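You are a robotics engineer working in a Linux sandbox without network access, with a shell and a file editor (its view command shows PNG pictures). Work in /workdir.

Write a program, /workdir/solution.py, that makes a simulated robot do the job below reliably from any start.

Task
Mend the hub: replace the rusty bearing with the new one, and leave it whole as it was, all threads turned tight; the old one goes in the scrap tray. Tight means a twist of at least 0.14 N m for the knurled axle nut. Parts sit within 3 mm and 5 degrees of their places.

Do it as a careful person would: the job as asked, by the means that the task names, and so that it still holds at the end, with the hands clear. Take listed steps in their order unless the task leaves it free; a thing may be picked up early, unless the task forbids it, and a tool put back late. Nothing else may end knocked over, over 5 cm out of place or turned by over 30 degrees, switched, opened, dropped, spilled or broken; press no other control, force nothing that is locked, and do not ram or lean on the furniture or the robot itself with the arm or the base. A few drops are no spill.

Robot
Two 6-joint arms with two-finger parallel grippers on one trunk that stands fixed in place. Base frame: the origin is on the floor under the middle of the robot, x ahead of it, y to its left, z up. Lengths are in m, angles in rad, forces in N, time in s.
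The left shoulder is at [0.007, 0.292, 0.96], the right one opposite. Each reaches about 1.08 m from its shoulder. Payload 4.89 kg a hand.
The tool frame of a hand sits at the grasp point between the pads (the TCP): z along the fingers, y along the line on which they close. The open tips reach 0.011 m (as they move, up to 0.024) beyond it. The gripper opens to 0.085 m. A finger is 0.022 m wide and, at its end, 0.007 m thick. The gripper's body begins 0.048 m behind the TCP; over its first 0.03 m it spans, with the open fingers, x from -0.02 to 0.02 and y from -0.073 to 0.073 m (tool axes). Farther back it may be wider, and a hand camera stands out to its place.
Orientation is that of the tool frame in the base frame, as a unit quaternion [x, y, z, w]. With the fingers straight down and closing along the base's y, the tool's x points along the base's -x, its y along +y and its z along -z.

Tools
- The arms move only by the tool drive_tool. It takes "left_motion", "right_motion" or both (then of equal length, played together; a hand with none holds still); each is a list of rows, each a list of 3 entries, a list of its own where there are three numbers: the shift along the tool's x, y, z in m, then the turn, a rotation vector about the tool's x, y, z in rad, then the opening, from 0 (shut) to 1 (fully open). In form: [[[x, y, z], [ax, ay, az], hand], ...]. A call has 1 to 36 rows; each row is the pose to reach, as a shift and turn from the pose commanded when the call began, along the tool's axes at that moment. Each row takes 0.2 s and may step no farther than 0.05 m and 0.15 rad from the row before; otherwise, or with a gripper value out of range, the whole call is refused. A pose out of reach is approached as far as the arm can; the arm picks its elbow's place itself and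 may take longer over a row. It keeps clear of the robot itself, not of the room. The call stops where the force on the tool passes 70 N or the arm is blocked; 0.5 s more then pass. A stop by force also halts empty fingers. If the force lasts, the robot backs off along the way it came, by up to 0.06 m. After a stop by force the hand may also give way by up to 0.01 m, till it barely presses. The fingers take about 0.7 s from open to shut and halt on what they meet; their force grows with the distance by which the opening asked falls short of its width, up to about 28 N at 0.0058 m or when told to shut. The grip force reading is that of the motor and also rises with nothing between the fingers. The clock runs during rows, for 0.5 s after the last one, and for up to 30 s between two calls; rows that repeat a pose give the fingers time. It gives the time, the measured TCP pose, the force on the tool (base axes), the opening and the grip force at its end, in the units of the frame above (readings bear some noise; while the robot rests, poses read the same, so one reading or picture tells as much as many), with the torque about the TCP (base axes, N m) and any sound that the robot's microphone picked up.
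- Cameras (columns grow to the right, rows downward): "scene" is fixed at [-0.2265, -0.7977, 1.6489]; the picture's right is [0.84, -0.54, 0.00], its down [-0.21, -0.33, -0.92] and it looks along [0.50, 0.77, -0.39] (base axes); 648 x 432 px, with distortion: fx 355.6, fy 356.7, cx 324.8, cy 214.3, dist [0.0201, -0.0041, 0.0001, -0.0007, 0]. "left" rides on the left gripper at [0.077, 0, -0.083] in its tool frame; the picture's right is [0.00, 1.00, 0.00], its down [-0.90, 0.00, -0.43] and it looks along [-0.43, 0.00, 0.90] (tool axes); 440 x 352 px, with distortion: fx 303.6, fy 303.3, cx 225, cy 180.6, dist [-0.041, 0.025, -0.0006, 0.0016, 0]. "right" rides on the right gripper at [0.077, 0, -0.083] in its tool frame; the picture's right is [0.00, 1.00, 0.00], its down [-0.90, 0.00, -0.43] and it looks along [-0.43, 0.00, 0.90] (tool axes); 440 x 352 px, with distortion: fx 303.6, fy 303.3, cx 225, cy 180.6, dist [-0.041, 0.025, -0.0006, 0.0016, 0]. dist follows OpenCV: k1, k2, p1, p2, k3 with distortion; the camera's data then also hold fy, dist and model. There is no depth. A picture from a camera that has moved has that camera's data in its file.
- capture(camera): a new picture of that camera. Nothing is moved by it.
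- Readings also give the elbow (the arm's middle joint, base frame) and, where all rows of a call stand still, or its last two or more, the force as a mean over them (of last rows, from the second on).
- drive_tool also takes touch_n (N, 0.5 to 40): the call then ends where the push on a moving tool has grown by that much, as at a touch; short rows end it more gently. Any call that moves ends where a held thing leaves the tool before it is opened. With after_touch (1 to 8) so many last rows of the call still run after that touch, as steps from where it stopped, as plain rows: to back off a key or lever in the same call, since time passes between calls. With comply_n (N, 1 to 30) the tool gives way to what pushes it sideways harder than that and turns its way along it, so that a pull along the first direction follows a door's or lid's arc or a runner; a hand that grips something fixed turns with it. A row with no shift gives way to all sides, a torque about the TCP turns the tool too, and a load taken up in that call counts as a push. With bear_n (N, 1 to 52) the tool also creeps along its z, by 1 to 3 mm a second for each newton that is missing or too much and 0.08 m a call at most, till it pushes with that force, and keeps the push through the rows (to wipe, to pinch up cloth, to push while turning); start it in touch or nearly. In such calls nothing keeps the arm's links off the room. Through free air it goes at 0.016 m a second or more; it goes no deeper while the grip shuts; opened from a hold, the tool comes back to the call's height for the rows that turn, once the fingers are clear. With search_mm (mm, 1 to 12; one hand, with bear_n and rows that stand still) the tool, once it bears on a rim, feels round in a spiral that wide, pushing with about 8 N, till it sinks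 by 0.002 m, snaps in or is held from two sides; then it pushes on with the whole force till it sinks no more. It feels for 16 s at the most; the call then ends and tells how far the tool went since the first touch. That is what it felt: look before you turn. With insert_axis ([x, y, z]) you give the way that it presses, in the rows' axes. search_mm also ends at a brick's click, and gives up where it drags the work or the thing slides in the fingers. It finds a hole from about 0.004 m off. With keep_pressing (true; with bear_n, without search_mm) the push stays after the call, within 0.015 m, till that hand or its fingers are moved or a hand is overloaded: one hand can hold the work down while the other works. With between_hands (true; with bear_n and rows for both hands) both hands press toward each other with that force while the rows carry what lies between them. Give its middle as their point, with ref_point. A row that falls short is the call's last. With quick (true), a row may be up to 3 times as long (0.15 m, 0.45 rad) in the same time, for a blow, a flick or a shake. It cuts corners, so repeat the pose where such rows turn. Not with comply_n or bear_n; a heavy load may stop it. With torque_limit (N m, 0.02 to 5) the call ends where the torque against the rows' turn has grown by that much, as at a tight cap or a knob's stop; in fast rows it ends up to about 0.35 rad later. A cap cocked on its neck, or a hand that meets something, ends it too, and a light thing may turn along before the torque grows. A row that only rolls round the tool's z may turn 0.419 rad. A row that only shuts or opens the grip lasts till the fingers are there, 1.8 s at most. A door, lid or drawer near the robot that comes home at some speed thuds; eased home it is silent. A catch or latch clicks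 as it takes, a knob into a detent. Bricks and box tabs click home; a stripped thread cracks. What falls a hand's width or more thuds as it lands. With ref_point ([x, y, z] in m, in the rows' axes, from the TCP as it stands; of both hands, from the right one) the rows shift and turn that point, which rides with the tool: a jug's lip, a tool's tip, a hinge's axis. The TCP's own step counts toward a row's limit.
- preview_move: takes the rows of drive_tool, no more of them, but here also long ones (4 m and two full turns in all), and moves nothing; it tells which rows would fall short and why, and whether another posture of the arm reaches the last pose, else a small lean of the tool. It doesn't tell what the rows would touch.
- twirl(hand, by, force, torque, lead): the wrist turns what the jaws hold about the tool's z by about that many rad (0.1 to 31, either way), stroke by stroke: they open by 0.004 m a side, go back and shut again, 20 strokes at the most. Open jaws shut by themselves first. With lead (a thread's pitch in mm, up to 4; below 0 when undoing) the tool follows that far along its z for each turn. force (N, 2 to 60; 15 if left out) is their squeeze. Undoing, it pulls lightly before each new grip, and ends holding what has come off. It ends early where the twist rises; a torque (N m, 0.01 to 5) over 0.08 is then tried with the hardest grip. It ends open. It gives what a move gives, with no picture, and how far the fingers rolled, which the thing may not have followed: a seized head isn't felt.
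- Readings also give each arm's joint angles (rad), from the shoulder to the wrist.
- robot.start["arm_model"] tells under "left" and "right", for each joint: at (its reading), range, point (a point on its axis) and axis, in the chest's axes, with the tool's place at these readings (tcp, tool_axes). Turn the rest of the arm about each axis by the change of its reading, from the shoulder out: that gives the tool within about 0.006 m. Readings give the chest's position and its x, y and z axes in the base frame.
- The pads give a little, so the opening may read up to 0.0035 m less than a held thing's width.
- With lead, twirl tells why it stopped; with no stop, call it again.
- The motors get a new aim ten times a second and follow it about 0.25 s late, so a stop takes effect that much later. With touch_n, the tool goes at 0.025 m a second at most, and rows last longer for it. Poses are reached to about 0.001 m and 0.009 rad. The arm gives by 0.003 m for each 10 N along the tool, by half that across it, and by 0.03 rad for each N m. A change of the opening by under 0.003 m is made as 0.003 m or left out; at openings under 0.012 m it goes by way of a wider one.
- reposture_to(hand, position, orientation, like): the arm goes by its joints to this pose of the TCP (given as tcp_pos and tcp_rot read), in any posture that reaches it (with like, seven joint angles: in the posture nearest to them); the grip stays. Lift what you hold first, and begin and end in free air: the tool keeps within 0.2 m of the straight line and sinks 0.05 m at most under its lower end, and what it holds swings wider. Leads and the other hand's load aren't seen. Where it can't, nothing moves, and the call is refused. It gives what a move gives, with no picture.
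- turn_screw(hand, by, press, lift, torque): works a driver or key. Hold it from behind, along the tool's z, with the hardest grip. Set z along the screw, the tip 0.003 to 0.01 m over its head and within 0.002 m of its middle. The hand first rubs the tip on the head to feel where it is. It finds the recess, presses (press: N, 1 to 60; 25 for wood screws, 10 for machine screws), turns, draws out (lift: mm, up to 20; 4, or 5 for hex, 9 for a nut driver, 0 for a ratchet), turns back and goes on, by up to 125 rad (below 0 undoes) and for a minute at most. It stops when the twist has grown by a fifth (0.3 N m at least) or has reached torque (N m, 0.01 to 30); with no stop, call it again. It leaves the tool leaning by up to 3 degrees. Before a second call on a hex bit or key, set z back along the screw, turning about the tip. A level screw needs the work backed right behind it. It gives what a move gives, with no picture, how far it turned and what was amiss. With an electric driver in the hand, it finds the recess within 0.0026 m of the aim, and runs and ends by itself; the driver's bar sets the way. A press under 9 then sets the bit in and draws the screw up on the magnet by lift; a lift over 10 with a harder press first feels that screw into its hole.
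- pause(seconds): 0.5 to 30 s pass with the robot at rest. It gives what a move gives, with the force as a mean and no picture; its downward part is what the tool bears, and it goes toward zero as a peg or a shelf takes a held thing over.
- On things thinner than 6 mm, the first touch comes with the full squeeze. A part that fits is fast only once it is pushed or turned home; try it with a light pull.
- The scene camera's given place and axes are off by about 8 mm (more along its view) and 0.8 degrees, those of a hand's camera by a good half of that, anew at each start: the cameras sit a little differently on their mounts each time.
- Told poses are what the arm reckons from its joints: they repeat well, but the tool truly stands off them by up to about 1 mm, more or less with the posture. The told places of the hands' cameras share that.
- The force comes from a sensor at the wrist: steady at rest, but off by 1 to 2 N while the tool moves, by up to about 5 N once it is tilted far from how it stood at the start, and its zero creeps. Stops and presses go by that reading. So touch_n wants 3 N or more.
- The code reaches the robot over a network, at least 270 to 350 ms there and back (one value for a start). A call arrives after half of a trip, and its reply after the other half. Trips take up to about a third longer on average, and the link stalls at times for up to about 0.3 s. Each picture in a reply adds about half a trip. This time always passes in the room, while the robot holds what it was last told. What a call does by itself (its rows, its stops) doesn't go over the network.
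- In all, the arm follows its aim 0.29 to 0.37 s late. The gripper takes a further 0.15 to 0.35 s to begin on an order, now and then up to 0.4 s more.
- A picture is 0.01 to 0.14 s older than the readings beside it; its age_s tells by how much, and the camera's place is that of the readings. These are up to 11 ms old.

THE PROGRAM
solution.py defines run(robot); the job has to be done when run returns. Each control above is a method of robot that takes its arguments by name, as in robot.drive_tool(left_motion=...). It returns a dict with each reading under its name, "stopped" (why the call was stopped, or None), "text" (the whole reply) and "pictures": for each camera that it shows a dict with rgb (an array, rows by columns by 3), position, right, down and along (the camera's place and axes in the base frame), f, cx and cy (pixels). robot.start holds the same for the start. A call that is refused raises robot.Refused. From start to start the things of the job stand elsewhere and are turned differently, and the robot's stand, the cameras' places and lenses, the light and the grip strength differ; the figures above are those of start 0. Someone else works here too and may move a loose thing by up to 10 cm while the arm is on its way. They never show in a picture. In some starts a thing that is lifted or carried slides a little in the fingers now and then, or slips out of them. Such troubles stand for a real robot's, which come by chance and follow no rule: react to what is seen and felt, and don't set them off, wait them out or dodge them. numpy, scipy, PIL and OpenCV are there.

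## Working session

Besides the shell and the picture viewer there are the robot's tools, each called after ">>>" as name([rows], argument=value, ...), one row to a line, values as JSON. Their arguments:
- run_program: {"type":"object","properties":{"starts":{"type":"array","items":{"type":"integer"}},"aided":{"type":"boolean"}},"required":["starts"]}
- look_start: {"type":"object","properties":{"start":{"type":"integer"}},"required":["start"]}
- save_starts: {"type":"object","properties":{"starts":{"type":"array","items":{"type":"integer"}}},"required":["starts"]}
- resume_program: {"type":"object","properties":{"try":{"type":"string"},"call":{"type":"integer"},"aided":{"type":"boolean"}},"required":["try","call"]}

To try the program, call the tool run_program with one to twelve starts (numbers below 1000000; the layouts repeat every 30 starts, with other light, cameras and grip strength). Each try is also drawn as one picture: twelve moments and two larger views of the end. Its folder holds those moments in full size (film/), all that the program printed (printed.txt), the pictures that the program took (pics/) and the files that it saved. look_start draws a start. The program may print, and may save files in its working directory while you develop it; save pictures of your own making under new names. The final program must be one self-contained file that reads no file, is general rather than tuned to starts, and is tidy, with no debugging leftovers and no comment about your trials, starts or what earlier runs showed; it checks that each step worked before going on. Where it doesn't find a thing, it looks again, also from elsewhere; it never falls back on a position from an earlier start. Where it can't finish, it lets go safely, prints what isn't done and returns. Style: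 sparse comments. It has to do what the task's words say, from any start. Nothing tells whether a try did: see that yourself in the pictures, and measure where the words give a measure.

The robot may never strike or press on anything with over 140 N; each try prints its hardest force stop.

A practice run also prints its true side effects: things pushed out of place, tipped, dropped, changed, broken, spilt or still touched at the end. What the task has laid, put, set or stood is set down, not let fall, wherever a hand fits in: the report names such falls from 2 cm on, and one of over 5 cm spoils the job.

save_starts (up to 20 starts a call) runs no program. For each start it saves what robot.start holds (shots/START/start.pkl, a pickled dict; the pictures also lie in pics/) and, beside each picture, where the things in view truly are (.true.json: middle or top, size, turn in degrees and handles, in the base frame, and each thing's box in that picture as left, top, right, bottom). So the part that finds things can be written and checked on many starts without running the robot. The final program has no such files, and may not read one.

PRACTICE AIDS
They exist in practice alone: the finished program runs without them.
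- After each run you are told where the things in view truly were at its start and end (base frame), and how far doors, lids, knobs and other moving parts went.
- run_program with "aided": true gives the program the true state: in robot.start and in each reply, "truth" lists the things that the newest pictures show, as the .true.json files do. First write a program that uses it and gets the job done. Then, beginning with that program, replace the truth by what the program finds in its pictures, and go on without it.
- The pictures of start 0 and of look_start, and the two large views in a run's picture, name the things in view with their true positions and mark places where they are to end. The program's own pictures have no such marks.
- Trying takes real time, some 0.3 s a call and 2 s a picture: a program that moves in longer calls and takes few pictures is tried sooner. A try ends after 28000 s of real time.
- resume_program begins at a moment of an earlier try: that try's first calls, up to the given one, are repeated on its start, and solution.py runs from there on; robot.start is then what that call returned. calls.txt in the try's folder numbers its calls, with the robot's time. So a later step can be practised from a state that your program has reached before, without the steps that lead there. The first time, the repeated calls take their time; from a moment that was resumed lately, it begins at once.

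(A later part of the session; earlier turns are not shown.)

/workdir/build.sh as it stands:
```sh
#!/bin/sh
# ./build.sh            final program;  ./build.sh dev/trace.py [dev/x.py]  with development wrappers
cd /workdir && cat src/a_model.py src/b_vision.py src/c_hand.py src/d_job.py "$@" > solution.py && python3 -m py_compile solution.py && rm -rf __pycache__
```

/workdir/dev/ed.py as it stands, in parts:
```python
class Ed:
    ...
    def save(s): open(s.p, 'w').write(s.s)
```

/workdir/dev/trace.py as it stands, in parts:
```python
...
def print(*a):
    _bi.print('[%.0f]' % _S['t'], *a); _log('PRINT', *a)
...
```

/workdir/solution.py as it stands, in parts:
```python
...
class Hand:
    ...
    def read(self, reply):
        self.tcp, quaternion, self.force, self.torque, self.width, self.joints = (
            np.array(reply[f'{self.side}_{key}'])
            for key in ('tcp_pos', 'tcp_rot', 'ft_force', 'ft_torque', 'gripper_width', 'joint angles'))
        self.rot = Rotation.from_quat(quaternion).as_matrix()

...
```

>>> resume_program(try="029_start237", call=121, aided=true)

```text
start 237: the program ran to its end; ended at 543 s after 6 calls; force stops 0; side effects: hb nut is still touched; picture: runs/036_start237/film.png
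truly, at the start (base frame, m): new bearing middle [0.702, 0.055, 0.855], turned -40.0 degrees; hub shell middle [0.64, -0.11, 0.932], turned -90.0 degrees; dust cover middle [0.64, -0.11, 0.972], turned -90.0 degrees; knurled axle nut middle [0.64, -0.11, 0.986], turned -90.0 degrees; scrap top [0.68, -0.3, 0.854], turned -90.0 degrees; axle vise middle [0.64, -0.11, 0.922], turned -90.0 degrees; tumble dryer water tank middle [0.513, 0.078, 0.768], slid to 0.0 (shut 0.0, open 0.2); scrap tray middle [0.68, -0.3, 0.861], turned -90.0 degrees; foot pump pedal middle [0.45, -0.59, 0.867], turned to -0.0 degrees (shut 0.0, open 24.0); washing machine start button middle [0.464, 0.275, 0.76], slid to -0.0 (shut 0.0, open 0.002); tumble dryer start button middle [0.439, -0.365, 0.76], slid to -0.0 (shut 0.0, open 0.002); tumble dryer power button middle [0.439, -0.26, 0.76], slid to -0.0 (shut 0.0, open 0.002); leaflet middle [0.838, -0.127, 0.978], turned -89.0 degrees
truly, at the end (base frame, m): new bearing middle [0.702, 0.055, 0.855], turned -40.0 degrees; hub shell middle [0.64, -0.11, 0.932], turned -90.0 degrees; dust cover middle [0.64, -0.11, 0.972], turned -90.0 degrees; knurled axle nut middle [0.64, -0.11, 1.015], turned 136.0 degrees; axle vise middle [0.64, -0.11, 0.922], turned -90.0 degrees; leaflet middle [0.838, -0.127, 0.978], turned -89.0 degrees; scrap tray middle [0.68, -0.3, 0.861], turned -90.0 degrees; tumble dryer program dial middle [0.431, -0.105, 0.776], turned to -0.0 degrees (shut 0.0, open 315.0); tumble dryer water tank middle [0.513, 0.078, 0.768], slid to 0.0 (shut 0.0, open 0.2)
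truly, parts that move: tumble dryer water tank slides from 0 (shut) to 200 (open) mm: 0 at the start, 0 to 0 on the way, 0 at the end; foot pump pedal turns from 0 (shut) to 24 (open) degrees: -0 at the start, -0 to -0 on the way, -0 at the end; washing machine start button slides from 0 (shut) to 2 (open) mm: -0 at the start, -0 to -0 on the way, -0 at the end; tumble dryer start button slides from 0 (shut) to 2 (open) mm: -0 at the start, -0 to -0 on the way, -0 at the end; tumble dryer power button slides from 0 (shut) to 2 (open) mm: -0 at the start, -0 to -0 on the way, -0 at the end; tumble dryer program dial turns from 0 (shut) to 315 (open) degrees: -0 at the start, -0 to -0 on the way, -0 at the end
True [ 0.64   -0.1099  1.0335] 0.0287 (array([ 0.64000163, -0.1097472 ,  1.00880179]), True)
```

```bash
cd /workdir && ./build.sh && md5sum solution.py && cp solution.py final_037.py.txt && rm -rf src_bak_037 && cp -r src src_bak_037 && awk 'length>120' solution.py | wc -l; grep -nE "truth|open\(|pickle|imwrite|sleep|trace|DEV" solution.py; tail -16 solution.py
```

```text
04fedee5376ee3687edb37c3f9b705e6  solution.py
0


def run(robot):
    job = Job(robot)
    to_do = job.steps()
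    try:
        job.do(to_do)
        print('The hub is mended.')
    except Failure as reason:
        print(f'Stopped, as {reason}. Not done:', '; '.join(step[0] for step in to_do) + '.')
    try:
        if job.hand.load:
            job.recover()
        job.hand.rest()
    except (Mishap, Failure, robot.Refused) as reason:
        print(f'The hand could not be put away: {reason}.')
```

>>> run_program(starts=[320,321,322,323,324,325,326,327,328,329])

```text
start 320: the program ran to its end; ended at 1284 s after 448 calls; force stops 0; side effects: none; picture: runs/037_start320/film.png
truly, at the start (base frame, m): new bearing middle [0.634, 0.018, 0.855], turned -20.0 degrees; hub shell middle [0.64, -0.11, 0.932], turned -90.0 degrees; dust cover middle [0.64, -0.11, 0.972], turned -90.0 degrees; knurled axle nut middle [0.64, -0.11, 0.986], turned -90.0 degrees; scrap top [0.68, -0.3, 0.854], turned -90.0 degrees; scrap tray middle [0.68, -0.3, 0.861], turned -90.0 degrees; foot pump pedal middle [0.45, -0.59, 0.867], turned to -0.0 degrees (shut 0.0, open 24.0); axle vise middle [0.64, -0.11, 0.922], turned -90.0 degrees; tumble dryer start button middle [0.439, -0.365, 0.76], slid to -0.0 (shut 0.0, open 0.002); tumble dryer power button middle [0.439, -0.26, 0.76], slid to -0.0 (shut 0.0, open 0.002); tumble dryer water tank middle [0.513, 0.079, 0.768], slid to 0.0 (shut 0.0, open 0.2)
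truly, at the end (base frame, m): new bearing middle [0.639, -0.11, 0.901], turned -65.0 degrees; hub shell middle [0.64, -0.11, 0.932], turned -90.0 degrees; dust cover middle [0.64, -0.11, 0.972], turned -90.0 degrees; knurled axle nut middle [0.639, -0.11, 0.986], turned 78.0 degrees; rusty bearing middle [0.682, -0.299, 0.859], turned -90.0 degrees; scrap top [0.68, -0.3, 0.854], turned -90.0 degrees; foot pump pedal middle [0.45, -0.59, 0.867], turned to -0.0 degrees (shut 0.0, open 24.0)
truly, parts that move: foot pump pedal turns from 0 (shut) to 24 (open) degrees: -0 at the start, -0 to -0 on the way, -0 at the end; tumble dryer start button slides from 0 (shut) to 2 (open) mm: -0 at the start, -0 to -0 on the way, -0 at the end; tumble dryer power button slides from 0 (shut) to 2 (open) mm: -0 at the start, -0 to -0 on the way, -0 at the end; tumble dryer water tank slides from 0 (shut) to 200 (open) mm: 0 at the start, 0 to 0 on the way, 0 at the end; tumble dryer program dial turns from 0 (shut) to 315 (open) degrees: -0 at the start, -0 to -0 on the way, -0 at the end; tumble dryer door turns from 0 (shut) to 130 (open) degrees: 0 at the start, 0 to 0 on the way, 0 at the end; washing machine start button slides from 0 (shut) to 2 (open) mm: -0 at the start, -0 to -0 on the way, -0 at the end; washing machine power button slides from 0 (shut) to 2 (open) mm: -0 at the start, -0 to -0 on the way, -0 at the end
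Setback: the hub shell has been moved.
The hub is mended.

start 321: the program ran to its end; ended at 1212 s after 447 calls; force stops 0; side effects: none; picture: runs/037_start321/film.png
truly, at the start (base frame, m): new bearing middle [0.769, 0.025, 0.855], turned -47.0 degrees; hub shell middle [0.74, -0.11, 0.932], turned -90.0 degrees; dust cover middle [0.74, -0.11, 0.972], turned -90.0 degrees; knurled axle nut middle [0.74, -0.11, 0.986], turned -90.0 degrees; scrap top [0.78, -0.3, 0.854], turned -90.0 degrees; axle vise middle [0.74, -0.11, 0.922], turned -90.0 degrees; tumble dryer power button middle [0.539, -0.26, 0.76], slid to -0.0 (shut 0.0, open 0.002); tumble dryer program dial middle [0.531, -0.105, 0.776], turned to -0.0 degrees (shut 0.0, open 315.0); scrap tray middle [0.78, -0.3, 0.861], turned -90.0 degrees; tumble dryer start button middle [0.539, -0.365, 0.76], slid to -0.0 (shut 0.0, open 0.002); tumble dryer water tank middle [0.613, 0.078, 0.768], slid to 0.0 (shut 0.0, open 0.2)
truly, at the end (base frame, m): new bearing middle [0.74, -0.11, 0.901], turned -46.0 degrees; hub shell middle [0.74, -0.11, 0.932], turned -86.0 degrees; dust cover middle [0.74, -0.11, 0.972], turned -90.0 degrees; knurled axle nut middle [0.74, -0.11, 0.986], turned -106.0 degrees; rusty bearing middle [0.781, -0.301, 0.859], turned -90.0 degrees; scrap top [0.78, -0.3, 0.854], turned -90.0 degrees; foot pump pedal middle [0.55, -0.59, 0.867], turned to -0.0 degrees (shut 0.0, open 24.0)
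truly, parts that move: tumble dryer power button slides from 0 (shut) to 2 (open) mm: -0 at the start, -0 to -0 on the way, -0 at the end; tumble dryer program dial turns from 0 (shut) to 315 (open) degrees: -0 at the start, -0 to -0 on the way, -0 at the end; tumble dryer start button slides from 0 (shut) to 2 (open) mm: -0 at the start, -0 to -0 on the way, -0 at the end; tumble dryer water tank slides from 0 (shut) to 200 (open) mm: 0 at the start, 0 to 0 on the way, 0 at the end; foot pump pedal turns from 0 (shut) to 24 (open) degrees: -0 at the start, -0 to -0 on the way, -0 at the end; tumble dryer door turns from 0 (shut) to 130 (open) degrees: 0 at the start, 0 to 0 on the way, 0 at the end; washing machine start button slides from 0 (shut) to 2 (open) mm: -0 at the start, -0 to -0 on the way, -0 at the end; washing machine power button slides from 0 (shut) to 2 (open) mm: -0 at the start, -0 to -0 on the way, -0 at the end
The hub is mended.

start 322: the program ran to its end; ended at 1232 s after 421 calls; force stops 0; side effects: none; picture: runs/037_start322/film.png
truly, at the start (base frame, m): new bearing middle [0.676, 0.025, 0.855], turned 13.0 degrees; hub shell middle [0.74, -0.11, 0.932], turned -90.0 degrees; dust cover middle [0.74, -0.11, 0.972], turned -90.0 degrees; knurled axle nut middle [0.74, -0.11, 0.986], turned -90.0 degrees; scrap top [0.78, -0.3, 0.854], turned -90.0 degrees; axle vise middle [0.74, -0.11, 0.922], turned -90.0 degrees; tumble dryer power button middle [0.539, -0.26, 0.76], slid to -0.0 (shut 0.0, open 0.002); tumble dryer program dial middle [0.531, -0.105, 0.776], turned to -0.0 degrees (shut 0.0, open 315.0); scrap tray middle [0.78, -0.3, 0.861], turned -90.0 degrees; tumble dryer start button middle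 [0.539, -0.365, 0.76], slid to -0.0 (shut 0.0, open 0.002)
truly, at the end (base frame, m): new bearing middle [0.74, -0.11, 0.901], turned 13.0 degrees; hub shell middle [0.74, -0.11, 0.932], turned -90.0 degrees; rusty bearing middle [0.782, -0.301, 0.859], turned -75.0 degrees; scrap top [0.78, -0.3, 0.854], turned -90.0 degrees; foot pump pedal middle [0.55, -0.59, 0.867], turned to -0.0 degrees (shut 0.0, open 24.0)
truly, parts that move: tumble dryer power button slides from 0 (shut) to 2 (open) mm: -0 at the start, -0 to -0 on the way, -0 at the end; tumble dryer program dial turns from 0 (shut) to 315 (open) degrees: -0 at the start, -0 to -0 on the way, -0 at the end; tumble dryer start button slides from 0 (shut) to 2 (open) mm: -0 at the start, -0 to -0 on the way, -0 at the end; tumble dryer water tank slides from 0 (shut) to 200 (open) mm: 0 at the start, 0 to 0 on the way, 0 at the end; tumble dryer door turns from 0 (shut) to 130 (open) degrees: 0 at the start, 0 to 0 on the way, 0 at the end; washing machine start button slides from 0 (shut) to 2 (open) mm: -0 at the start, -0 to -0 on the way, -0 at the end; washing machine power button slides from 0 (shut) to 2 (open) mm: -0 at the start, -0 to -0 on the way, -0 at the end; foot pump pedal turns from 0 (shut) to 24 (open) degrees: -0 at the start, -0 to -0 on the way, -0 at the end
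The hub is mended.

start 323: the program ran to its end; ended at 1259 s after 466 calls; force stops 0; side effects: none; picture: runs/037_start323/film.png
truly, at the start (base frame, m): new bearing middle [0.475, -0.102, 0.855], turned -97.0 degrees; hub shell middle [0.54, -0.21, 0.932], turned -90.0 degrees; dust cover middle [0.54, -0.21, 0.972], turned -90.0 degrees; knurled axle nut middle [0.54, -0.21, 0.986], turned -90.0 degrees; scrap top [0.58, -0.4, 0.854], turned -90.0 degrees; scrap tray middle [0.58, -0.4, 0.861], turned -90.0 degrees; leaflet middle [0.78, -0.302, 0.978], turned -90.0 degrees; axle vise middle [0.54, -0.21, 0.922], turned -90.0 degrees; tumble dryer water tank middle [0.413, -0.021, 0.768], slid to 0.0 (shut 0.0, open 0.2)
truly, at the end (base frame, m): new bearing middle [0.54, -0.21, 0.901], turned -111.0 degrees; hub shell middle [0.54, -0.21, 0.932], turned -90.0 degrees; dust cover middle [0.54, -0.21, 0.972], turned -90.0 degrees; knurled axle nut middle [0.54, -0.21, 0.986], turned 153.0 degrees; rusty bearing middle [0.581, -0.401, 0.859], turned -69.0 degrees; scrap top [0.58, -0.4, 0.854], turned -90.0 degrees; foot pump pedal middle [0.35, -0.69, 0.867], turned to -0.0 degrees (shut 0.0, open 24.0); scrap tray middle [0.58, -0.4, 0.861], turned -90.0 degrees; tumble dryer start button middle [0.339, -0.465, 0.76], slid to -0.0 (shut 0.0, open 0.002)
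truly, parts that move: tumble dryer water tank slides from 0 (shut) to 200 (open) mm: 0 at the start, 0 to 0 on the way, 0 at the end; tumble dryer program dial turns from 0 (shut) to 315 (open) degrees: -0 at the start, -0 to -0 on the way, -0 at the end; tumble dryer power button slides from 0 (shut) to 2 (open) mm: -0 at the start, -0 to -0 on the way, -0 at the end; tumble dryer door turns from 0 (shut) to 130 (open) degrees: 0 at the start, 0 to 0 on the way, 0 at the end; washing machine start button slides from 0 (shut) to 2 (open) mm: -0 at the start, -0 to -0 on the way, -0 at the end; washing machine power button slides from 0 (shut) to 2 (open) mm: -0 at the start, -0 to -0 on the way, -0 at the end; tumble dryer start button slides from 0 (shut) to 2 (open) mm: -0 at the start, -0 to -0 on the way, -0 at the end; foot pump pedal turns from 0 (shut) to 24 (open) degrees: -0 at the start, -0 to -0 on the way, -0 at the end
Setback: the rusty bearing slipped.
The hub is mended.

start 324: the program ran to its end; ended at 1306 s after 442 calls; force stops 0; side effects: none; picture: runs/037_start324/film.png
truly, at the start (base frame, m): new bearing middle [0.564, -0.135, 0.855], turned 45.0 degrees; hub shell middle [0.69, -0.21, 0.932], turned -90.0 degrees; dust cover middle [0.69, -0.21, 0.972], turned -90.0 degrees; knurled axle nut middle [0.69, -0.21, 0.986], turned -90.0 degrees; scrap top [0.73, -0.4, 0.854], turned -90.0 degrees; tumble dryer water tank middle [0.563, -0.021, 0.768], slid to 0.0 (shut 0.0, open 0.2); washing machine start button middle [0.514, 0.175, 0.76], slid to -0.0 (shut 0.0, open 0.002)
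truly, at the end (base frame, m): new bearing middle [0.69, -0.21, 0.901], turned 45.0 degrees; hub shell middle [0.69, -0.21, 0.932], turned -90.0 degrees; dust cover middle [0.69, -0.21, 0.972], turned -90.0 degrees; knurled axle nut middle [0.69, -0.21, 0.986], turned -134.0 degrees; rusty bearing middle [0.732, -0.4, 0.859], turned -75.0 degrees; scrap top [0.73, -0.4, 0.854], turned -90.0 degrees; foot pump pedal middle [0.5, -0.69, 0.867], turned to -0.0 degrees (shut 0.0, open 24.0)
truly, parts that move: tumble dryer water tank slides from 0 (shut) to 200 (open) mm: 0 at the start, 0 to 0 on the way, 0 at the end; washing machine start button slides from 0 (shut) to 2 (open) mm: -0 at the start, -0 to -0 on the way, -0 at the end; tumble dryer program dial turns from 0 (shut) to 315 (open) degrees: -0 at the start, -0 to -0 on the way, -0 at the end; tumble dryer power button slides from 0 (shut) to 2 (open) mm: -0 at the start, -0 to -0 on the way, -0 at the end; tumble dryer start button slides from 0 (shut) to 2 (open) mm: -0 at the start, -0 to -0 on the way, -0 at the end; tumble dryer door turns from 0 (shut) to 130 (open) degrees: 0 at the start, 0 to 0 on the way, 0 at the end; washing machine power button slides from 0 (shut) to 2 (open) mm: -0 at the start, -0 to -0 on the way, -0 at the end; foot pump pedal turns from 0 (shut) to 24 (open) degrees: -0 at the start, -0 to -0 on the way, -0 at the end
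Setback: the spacer sleeve slipped.
The hub is mended.

start 325: the program ran to its end; ended at 1228 s after 431 calls; force stops 0; side effects: none; picture: runs/037_start325/film.png
truly, at the start (base frame, m): new bearing middle [0.549, -0.056, 0.855], turned -133.0 degrees; hub shell middle [0.54, -0.16, 0.932], turned -90.0 degrees; dust cover middle [0.54, -0.16, 0.972], turned -90.0 degrees; knurled axle nut middle [0.54, -0.16, 0.986], turned -90.0 degrees; scrap top [0.58, -0.35, 0.854], turned -90.0 degrees; scrap tray middle [0.58, -0.35, 0.861], turned -90.0 degrees; foot pump pedal middle [0.35, -0.64, 0.867], turned to -0.0 degrees (shut 0.0, open 24.0); axle vise middle [0.54, -0.16, 0.922], turned -90.0 degrees; tumble dryer start button middle [0.339, -0.415, 0.76], slid to -0.0 (shut 0.0, open 0.002); tumble dryer water tank middle [0.413, 0.029, 0.768], slid to 0.0 (shut 0.0, open 0.2); leaflet middle [0.796, -0.257, 0.978], turned -89.0 degrees; tumble dryer power button middle [0.339, -0.31, 0.76], slid to -0.0 (shut 0.0, open 0.002)
truly, at the end (base frame, m): new bearing middle [0.54, -0.16, 0.901], turned -104.0 degrees; hub shell middle [0.54, -0.16, 0.932], turned -90.0 degrees; dust cover middle [0.54, -0.16, 0.972], turned -90.0 degrees; knurled axle nut middle [0.54, -0.16, 0.986], turned -103.0 degrees; rusty bearing middle [0.582, -0.35, 0.859], turned -90.0 degrees; scrap top [0.58, -0.35, 0.854], turned -90.0 degrees; foot pump pedal middle [0.35, -0.64, 0.867], turned to -0.0 degrees (shut 0.0, open 24.0); scrap tray middle [0.58, -0.35, 0.861], turned -90.0 degrees; tumble dryer start button middle [0.339, -0.415, 0.76], slid to -0.0 (shut 0.0, open 0.002)
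truly, parts that move: foot pump pedal turns from 0 (shut) to 24 (open) degrees: -0 at the start, -0 to -0 on the way, -0 at the end; tumble dryer start button slides from 0 (shut) to 2 (open) mm: -0 at the start, -0 to -0 on the way, -0 at the end; tumble dryer water tank slides from 0 (shut) to 200 (open) mm: 0 at the start, 0 to 0 on the way, 0 at the end; tumble dryer power button slides from 0 (shut) to 2 (open) mm: -0 at the start, -0 to -0 on the way, -0 at the end; tumble dryer program dial turns from 0 (shut) to 315 (open) degrees: -0 at the start, -0 to -0 on the way, -0 at the end; tumble dryer door turns from 0 (shut) to 130 (open) degrees: 0 at the start, 0 to 0 on the way, 0 at the end; washing machine start button slides from 0 (shut) to 2 (open) mm: -0 at the start, -0 to -0 on the way, -0 at the end; washing machine power button slides from 0 (shut) to 2 (open) mm: -0 at the start, -0 to -0 on the way, -0 at the end
The hub is mended.

start 326: the program ran to its end; ended at 1303 s after 445 calls; force stops 0; side effects: none; picture: runs/037_start326/film.png
truly, at the start (base frame, m): new bearing middle [0.741, 0.03, 0.855], turned -38.0 degrees; hub shell middle [0.74, -0.11, 0.932], turned -90.0 degrees; dust cover middle [0.74, -0.11, 0.972], turned -90.0 degrees; knurled axle nut middle [0.74, -0.11, 0.986], turned -90.0 degrees; scrap top [0.78, -0.3, 0.854], turned -90.0 degrees; foot pump pedal middle [0.55, -0.59, 0.867], turned to -0.0 degrees (shut 0.0, open 24.0); tumble dryer water tank middle [0.613, 0.078, 0.768], slid to 0.0 (shut 0.0, open 0.2); tumble dryer program dial middle [0.531, -0.105, 0.776], turned to -0.0 degrees (shut 0.0, open 315.0); axle vise middle [0.74, -0.11, 0.922], turned -90.0 degrees; tumble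 dryer start button middle [0.539, -0.365, 0.76], slid to -0.0 (shut 0.0, open 0.002)
truly, at the end (base frame, m): new bearing middle [0.74, -0.11, 0.901], turned -83.0 degrees; hub shell middle [0.74, -0.11, 0.932], turned -90.0 degrees; dust cover middle [0.74, -0.11, 0.972], turned -92.0 degrees; knurled axle nut middle [0.74, -0.11, 0.986], turned -103.0 degrees; rusty bearing middle [0.781, -0.3, 0.859], turned -75.0 degrees; scrap top [0.78, -0.3, 0.854], turned -90.0 degrees; foot pump pedal middle [0.55, -0.59, 0.867], turned to -0.0 degrees (shut 0.0, open 24.0)
truly, parts that move: foot pump pedal turns from 0 (shut) to 24 (open) degrees: -0 at the start, -0 to -0 on the way, -0 at the end; tumble dryer water tank slides from 0 (shut) to 200 (open) mm: 0 at the start, 0 to 0 on the way, 0 at the end; tumble dryer program dial turns from 0 (shut) to 315 (open) degrees: -0 at the start, -0 to -0 on the way, -0 at the end; tumble dryer start button slides from 0 (shut) to 2 (open) mm: -0 at the start, -0 to -0 on the way, -0 at the end; tumble dryer power button slides from 0 (shut) to 2 (open) mm: -0 at the start, -0 to -0 on the way, -0 at the end; tumble dryer door turns from 0 (shut) to 130 (open) degrees: 0 at the start, 0 to 0 on the way, 0 at the end; washing machine start button slides from 0 (shut) to 2 (open) mm: -0 at the start, -0 to -0 on the way, -0 at the end; washing machine power button slides from 0 (shut) to 2 (open) mm: -0 at the start, -0 to -0 on the way, -0 at the end
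Setback: the dust cover slipped.
Setback: the dust cover slipped.
The hub is mended.

start 327: the program ran to its end; ended at 1289 s after 443 calls; force stops 0; side effects: none; picture: runs/037_start327/film.png
truly, at the start (base frame, m): new bearing middle [0.702, 0.055, 0.855], turned -40.0 degrees; hub shell middle [0.64, -0.11, 0.932], turned -90.0 degrees; dust cover middle [0.64, -0.11, 0.972], turned -90.0 degrees; knurled axle nut middle [0.64, -0.11, 0.986], turned -90.0 degrees; scrap top [0.68, -0.3, 0.854], turned -90.0 degrees; scrap tray middle [0.68, -0.3, 0.861], turned -90.0 degrees; axle vise middle [0.64, -0.11, 0.922], turned -90.0 degrees; foot pump pedal middle [0.45, -0.59, 0.867], turned to -0.0 degrees (shut 0.0, open 24.0); tumble dryer power button middle [0.439, -0.26, 0.76], slid to -0.0 (shut 0.0, open 0.002); tumble dryer start button middle [0.439, -0.365, 0.76], slid to -0.0 (shut 0.0, open 0.002)
truly, at the end (base frame, m): new bearing middle [0.64, -0.11, 0.901], turned -70.0 degrees; hub shell middle [0.64, -0.11, 0.932], turned -90.0 degrees; dust cover middle [0.64, -0.11, 0.972], turned -90.0 degrees; knurled axle nut middle [0.64, -0.11, 0.986], turned -106.0 degrees; rusty bearing middle [0.681, -0.301, 0.859], turned -90.0 degrees; scrap top [0.68, -0.3, 0.854], turned -90.0 degrees; foot pump pedal middle [0.45, -0.59, 0.867], turned to -0.0 degrees (shut 0.0, open 24.0)
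truly, parts that move: foot pump pedal turns from 0 (shut) to 24 (open) degrees: -0 at the start, -0 to -0 on the way, -0 at the end; tumble dryer power button slides from 0 (shut) to 2 (open) mm: -0 at the start, -0 to -0 on the way, -0 at the end; tumble dryer start button slides from 0 (shut) to 2 (open) mm: -0 at the start, -0 to -0 on the way, -0 at the end; tumble dryer program dial turns from 0 (shut) to 315 (open) degrees: -0 at the start, -0 to -0 on the way, -0 at the end; tumble dryer water tank slides from 0 (shut) to 200 (open) mm: 0 at the start, 0 to 0 on the way, 0 at the end; tumble dryer door turns from 0 (shut) to 130 (open) degrees: 0 at the start, 0 to 0 on the way, 0 at the end; washing machine start button slides from 0 (shut) to 2 (open) mm: -0 at the start, -0 to -0 on the way, -0 at the end; washing machine power button slides from 0 (shut) to 2 (open) mm: -0 at the start, -0 to -0 on the way, -0 at the end
The hub is mended.

start 328: the program ran to its end; ended at 1278 s after 456 calls; force stops 0; side effects: none; picture: runs/037_start328/film.png
truly, at the start (base frame, m): new bearing middle [0.61, 0.036, 0.855], turned -33.0 degrees; hub shell middle [0.59, -0.11, 0.932], turned -90.0 degrees; dust cover middle [0.59, -0.11, 0.972], turned -90.0 degrees; knurled axle nut middle [0.59, -0.11, 0.986], turned -90.0 degrees; scrap top [0.63, -0.3, 0.854], turned -90.0 degrees; scrap tray middle [0.63, -0.3, 0.861], turned -90.0 degrees; axle vise middle [0.59, -0.11, 0.922], turned -90.0 degrees; leaflet middle [0.849, -0.2, 0.978], turned -90.0 degrees; tumble dryer water tank middle [0.463, 0.079, 0.768], slid to 0.0 (shut 0.0, open 0.2)
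truly, at the end (base frame, m): new bearing middle [0.59, -0.11, 0.901], turned -106.0 degrees; hub shell middle [0.59, -0.11, 0.932], turned -96.0 degrees; dust cover middle [0.59, -0.11, 0.972], turned -90.0 degrees; knurled axle nut middle [0.59, -0.11, 0.986], turned -99.0 degrees; rusty bearing middle [0.632, -0.301, 0.859], turned -90.0 degrees; scrap top [0.63, -0.3, 0.854], turned -90.0 degrees; foot pump pedal middle [0.4, -0.59, 0.867], turned to -0.0 degrees (shut 0.0, open 24.0)
truly, parts that move: tumble dryer water tank slides from 0 (shut) to 200 (open) mm: 0 at the start, 0 to 0 on the way, 0 at the end; tumble dryer program dial turns from 0 (shut) to 315 (open) degrees: -0 at the start, -0 to -0 on the way, -0 at the end; tumble dryer start button slides from 0 (shut) to 2 (open) mm: -0 at the start, -0 to -0 on the way, -0 at the end; foot pump pedal turns from 0 (shut) to 24 (open) degrees: -0 at the start, -0 to -0 on the way, -0 at the end; tumble dryer door turns from 0 (shut) to 130 (open) degrees: 0 at the start, 0 to 0 on the way, 0 at the end; washing machine start button slides from 0 (shut) to 2 (open) mm: -0 at the start, -0 to -0 on the way, -0 at the end; washing machine power button slides from 0 (shut) to 2 (open) mm: -0 at the start, -0 to -0 on the way, -0 at the end; tumble dryer power button slides from 0 (shut) to 2 (open) mm: -0 at the start, -0 to -0 on the way, -0 at the end
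Setback: the new bearing slipped.
The hub is mended.

start 329: the program ran to its end; ended at 1265 s after 456 calls; force stops 0; side effects: none; picture: runs/037_start329/film.png
truly, at the start (base frame, m): new bearing middle [0.545, -0.054, 0.855], turned -62.0 degrees; hub shell middle [0.64, -0.11, 0.932], turned -90.0 degrees; dust cover middle [0.64, -0.11, 0.972], turned -90.0 degrees; knurled axle nut middle [0.64, -0.11, 0.986], turned -90.0 degrees; scrap top [0.68, -0.3, 0.854], turned -90.0 degrees; scrap tray middle [0.68, -0.3, 0.861], turned -90.0 degrees; axle vise middle [0.64, -0.11, 0.922], turned -90.0 degrees; tumble dryer water tank middle [0.513, 0.078, 0.768], slid to 0.0 (shut 0.0, open 0.2); foot pump pedal middle [0.45, -0.59, 0.867], turned to -0.0 degrees (shut 0.0, open 24.0); tumble dryer power button middle [0.439, -0.26, 0.76], slid to -0.0 (shut 0.0, open 0.002)
truly, at the end (base frame, m): new bearing middle [0.64, -0.11, 0.901], turned -62.0 degrees; hub shell middle [0.64, -0.11, 0.932], turned -90.0 degrees; dust cover middle [0.64, -0.11, 0.972], turned -90.0 degrees; rusty bearing middle [0.683, -0.3, 0.859], turned -75.0 degrees; scrap top [0.68, -0.3, 0.854], turned -90.0 degrees; foot pump pedal middle [0.45, -0.59, 0.867], turned to -0.0 degrees (shut 0.0, open 24.0)
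truly, parts that move: tumble dryer water tank slides from 0 (shut) to 200 (open) mm: 0 at the start, 0 to 0 on the way, 0 at the end; foot pump pedal turns from 0 (shut) to 24 (open) degrees: -0 at the start, -0 to -0 on the way, -0 at the end; tumble dryer power button slides from 0 (shut) to 2 (open) mm: -0 at the start, -0 to -0 on the way, -0 at the end; tumble dryer program dial turns from 0 (shut) to 315 (open) degrees: -0 at the start, -0 to -0 on the way, -0 at the end; tumble dryer door turns from 0 (shut) to 130 (open) degrees: 0 at the start, 0 to 0 on the way, 0 at the end; washing machine start button slides from 0 (shut) to 2 (open) mm: -0 at the start, -0 to -0 on the way, -0 at the end; washing machine power button slides from 0 (shut) to 2 (open) mm: -0 at the start, -0 to -0 on the way, -0 at the end; tumble dryer start button slides from 0 (shut) to 2 (open) mm: -0 at the start, -0 to -0 on the way, -0 at the end
Setback: the axle nut has been moved.
The hub is mended.
```

```bash
cd /workdir && md5sum solution.py && for d in runs/037_*; do echo -n "$(grep -c twirl $d/calls.txt) "; done; python3 - <<'E'
from PIL import Image, ImageDraw
import glob, json
def pics(d): return sorted(glob.glob(f'runs/{d}/pics/*_right.png'),key=lambda f:int(f.split('/')[-1].split('_')[0]))
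W=Image.new('RGB',(330*5,(330+165)*2))
for i,s in enumerate(range(320,330)):
    fs=pics(f'037_start{s}')
    m=Image.open(fs[-3]).convert('RGB').crop((90,0,290,200)).resize((330,330),Image.LANCZOS); ImageDraw.Draw(m).text((4,4),str(s),fill='yellow')
    t=Image.open(fs[-2]).convert('RGB').crop((110,90,410,240)).resize((330,165),Image.LANCZOS)
    W.paste(m,((i%5)*330,(i//5)*495)); W.paste(t,((i%5)*330,(i//5)*495+330))
W.save('/tmp/end037.png')
E
```

```text
04fedee5376ee3687edb37c3f9b705e6  solution.py
6 6 6 7 6 6 6 6 6 6 
```

View /tmp/end037.png

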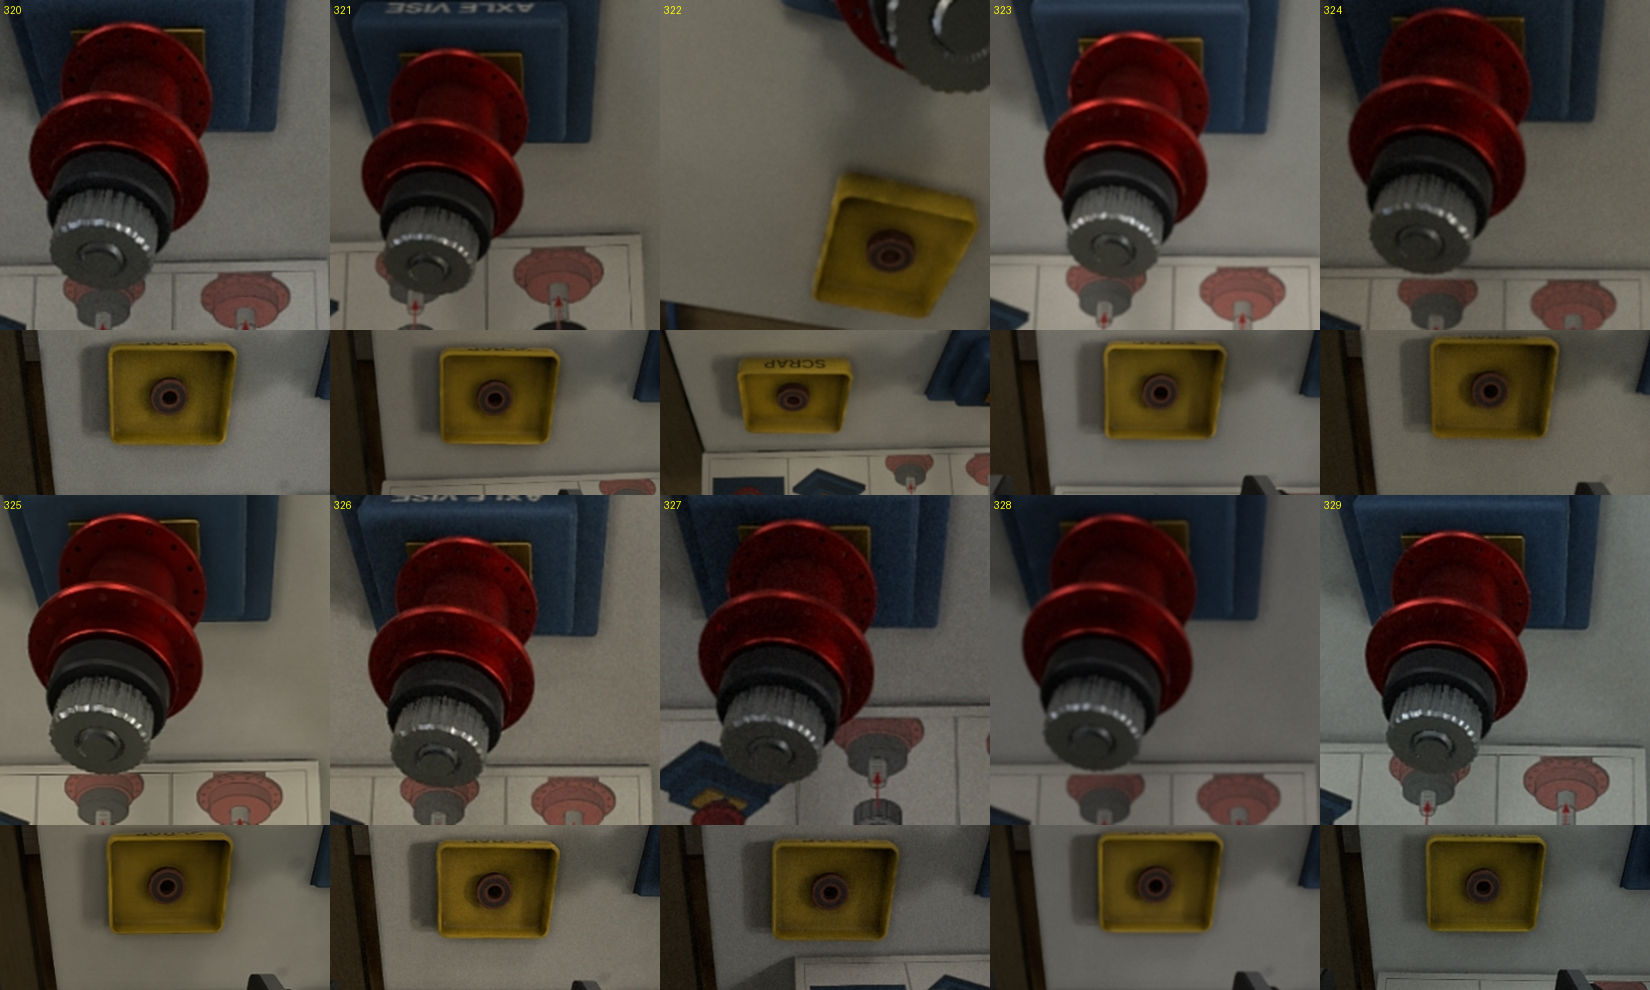

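```bash
cd /workdir && python3 - <<'E'
from PIL import Image
import glob
fs=sorted(glob.glob('runs/037_start322/pics/*_right.png'),key=lambda f:int(f.split('/')[-1].split('_')[0]))
W=Image.new('RGB',(440*3,352))
for i,f in enumerate(fs[-9:-6]): W.paste(Image.open(f).convert('RGB'),(i*440,0))
W.save('/tmp/e322.png')
E
cmp solution.py runs/037_start322/solution.py && echo same file
```

```text
same file
```

View /tmp/e322.png

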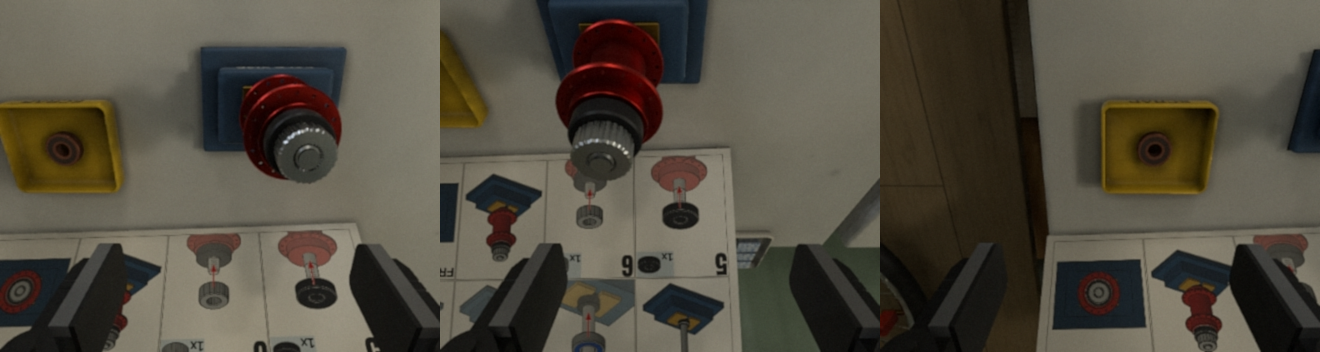

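```bash
cd /workdir && md5sum solution.py final_037.py.txt && python3 -c "import ast;ast.parse(open('solution.py').read());print('parses')" && wc -l solution.py && grep -nE "open\(|pickle|truth|imwrite|\.save\(" solution.py | head
```

```text
04fedee5376ee3687edb37c3f9b705e6  solution.py
04fedee5376ee3687edb37c3f9b705e6  final_037.py.txt
parses
1310 solution.py
```

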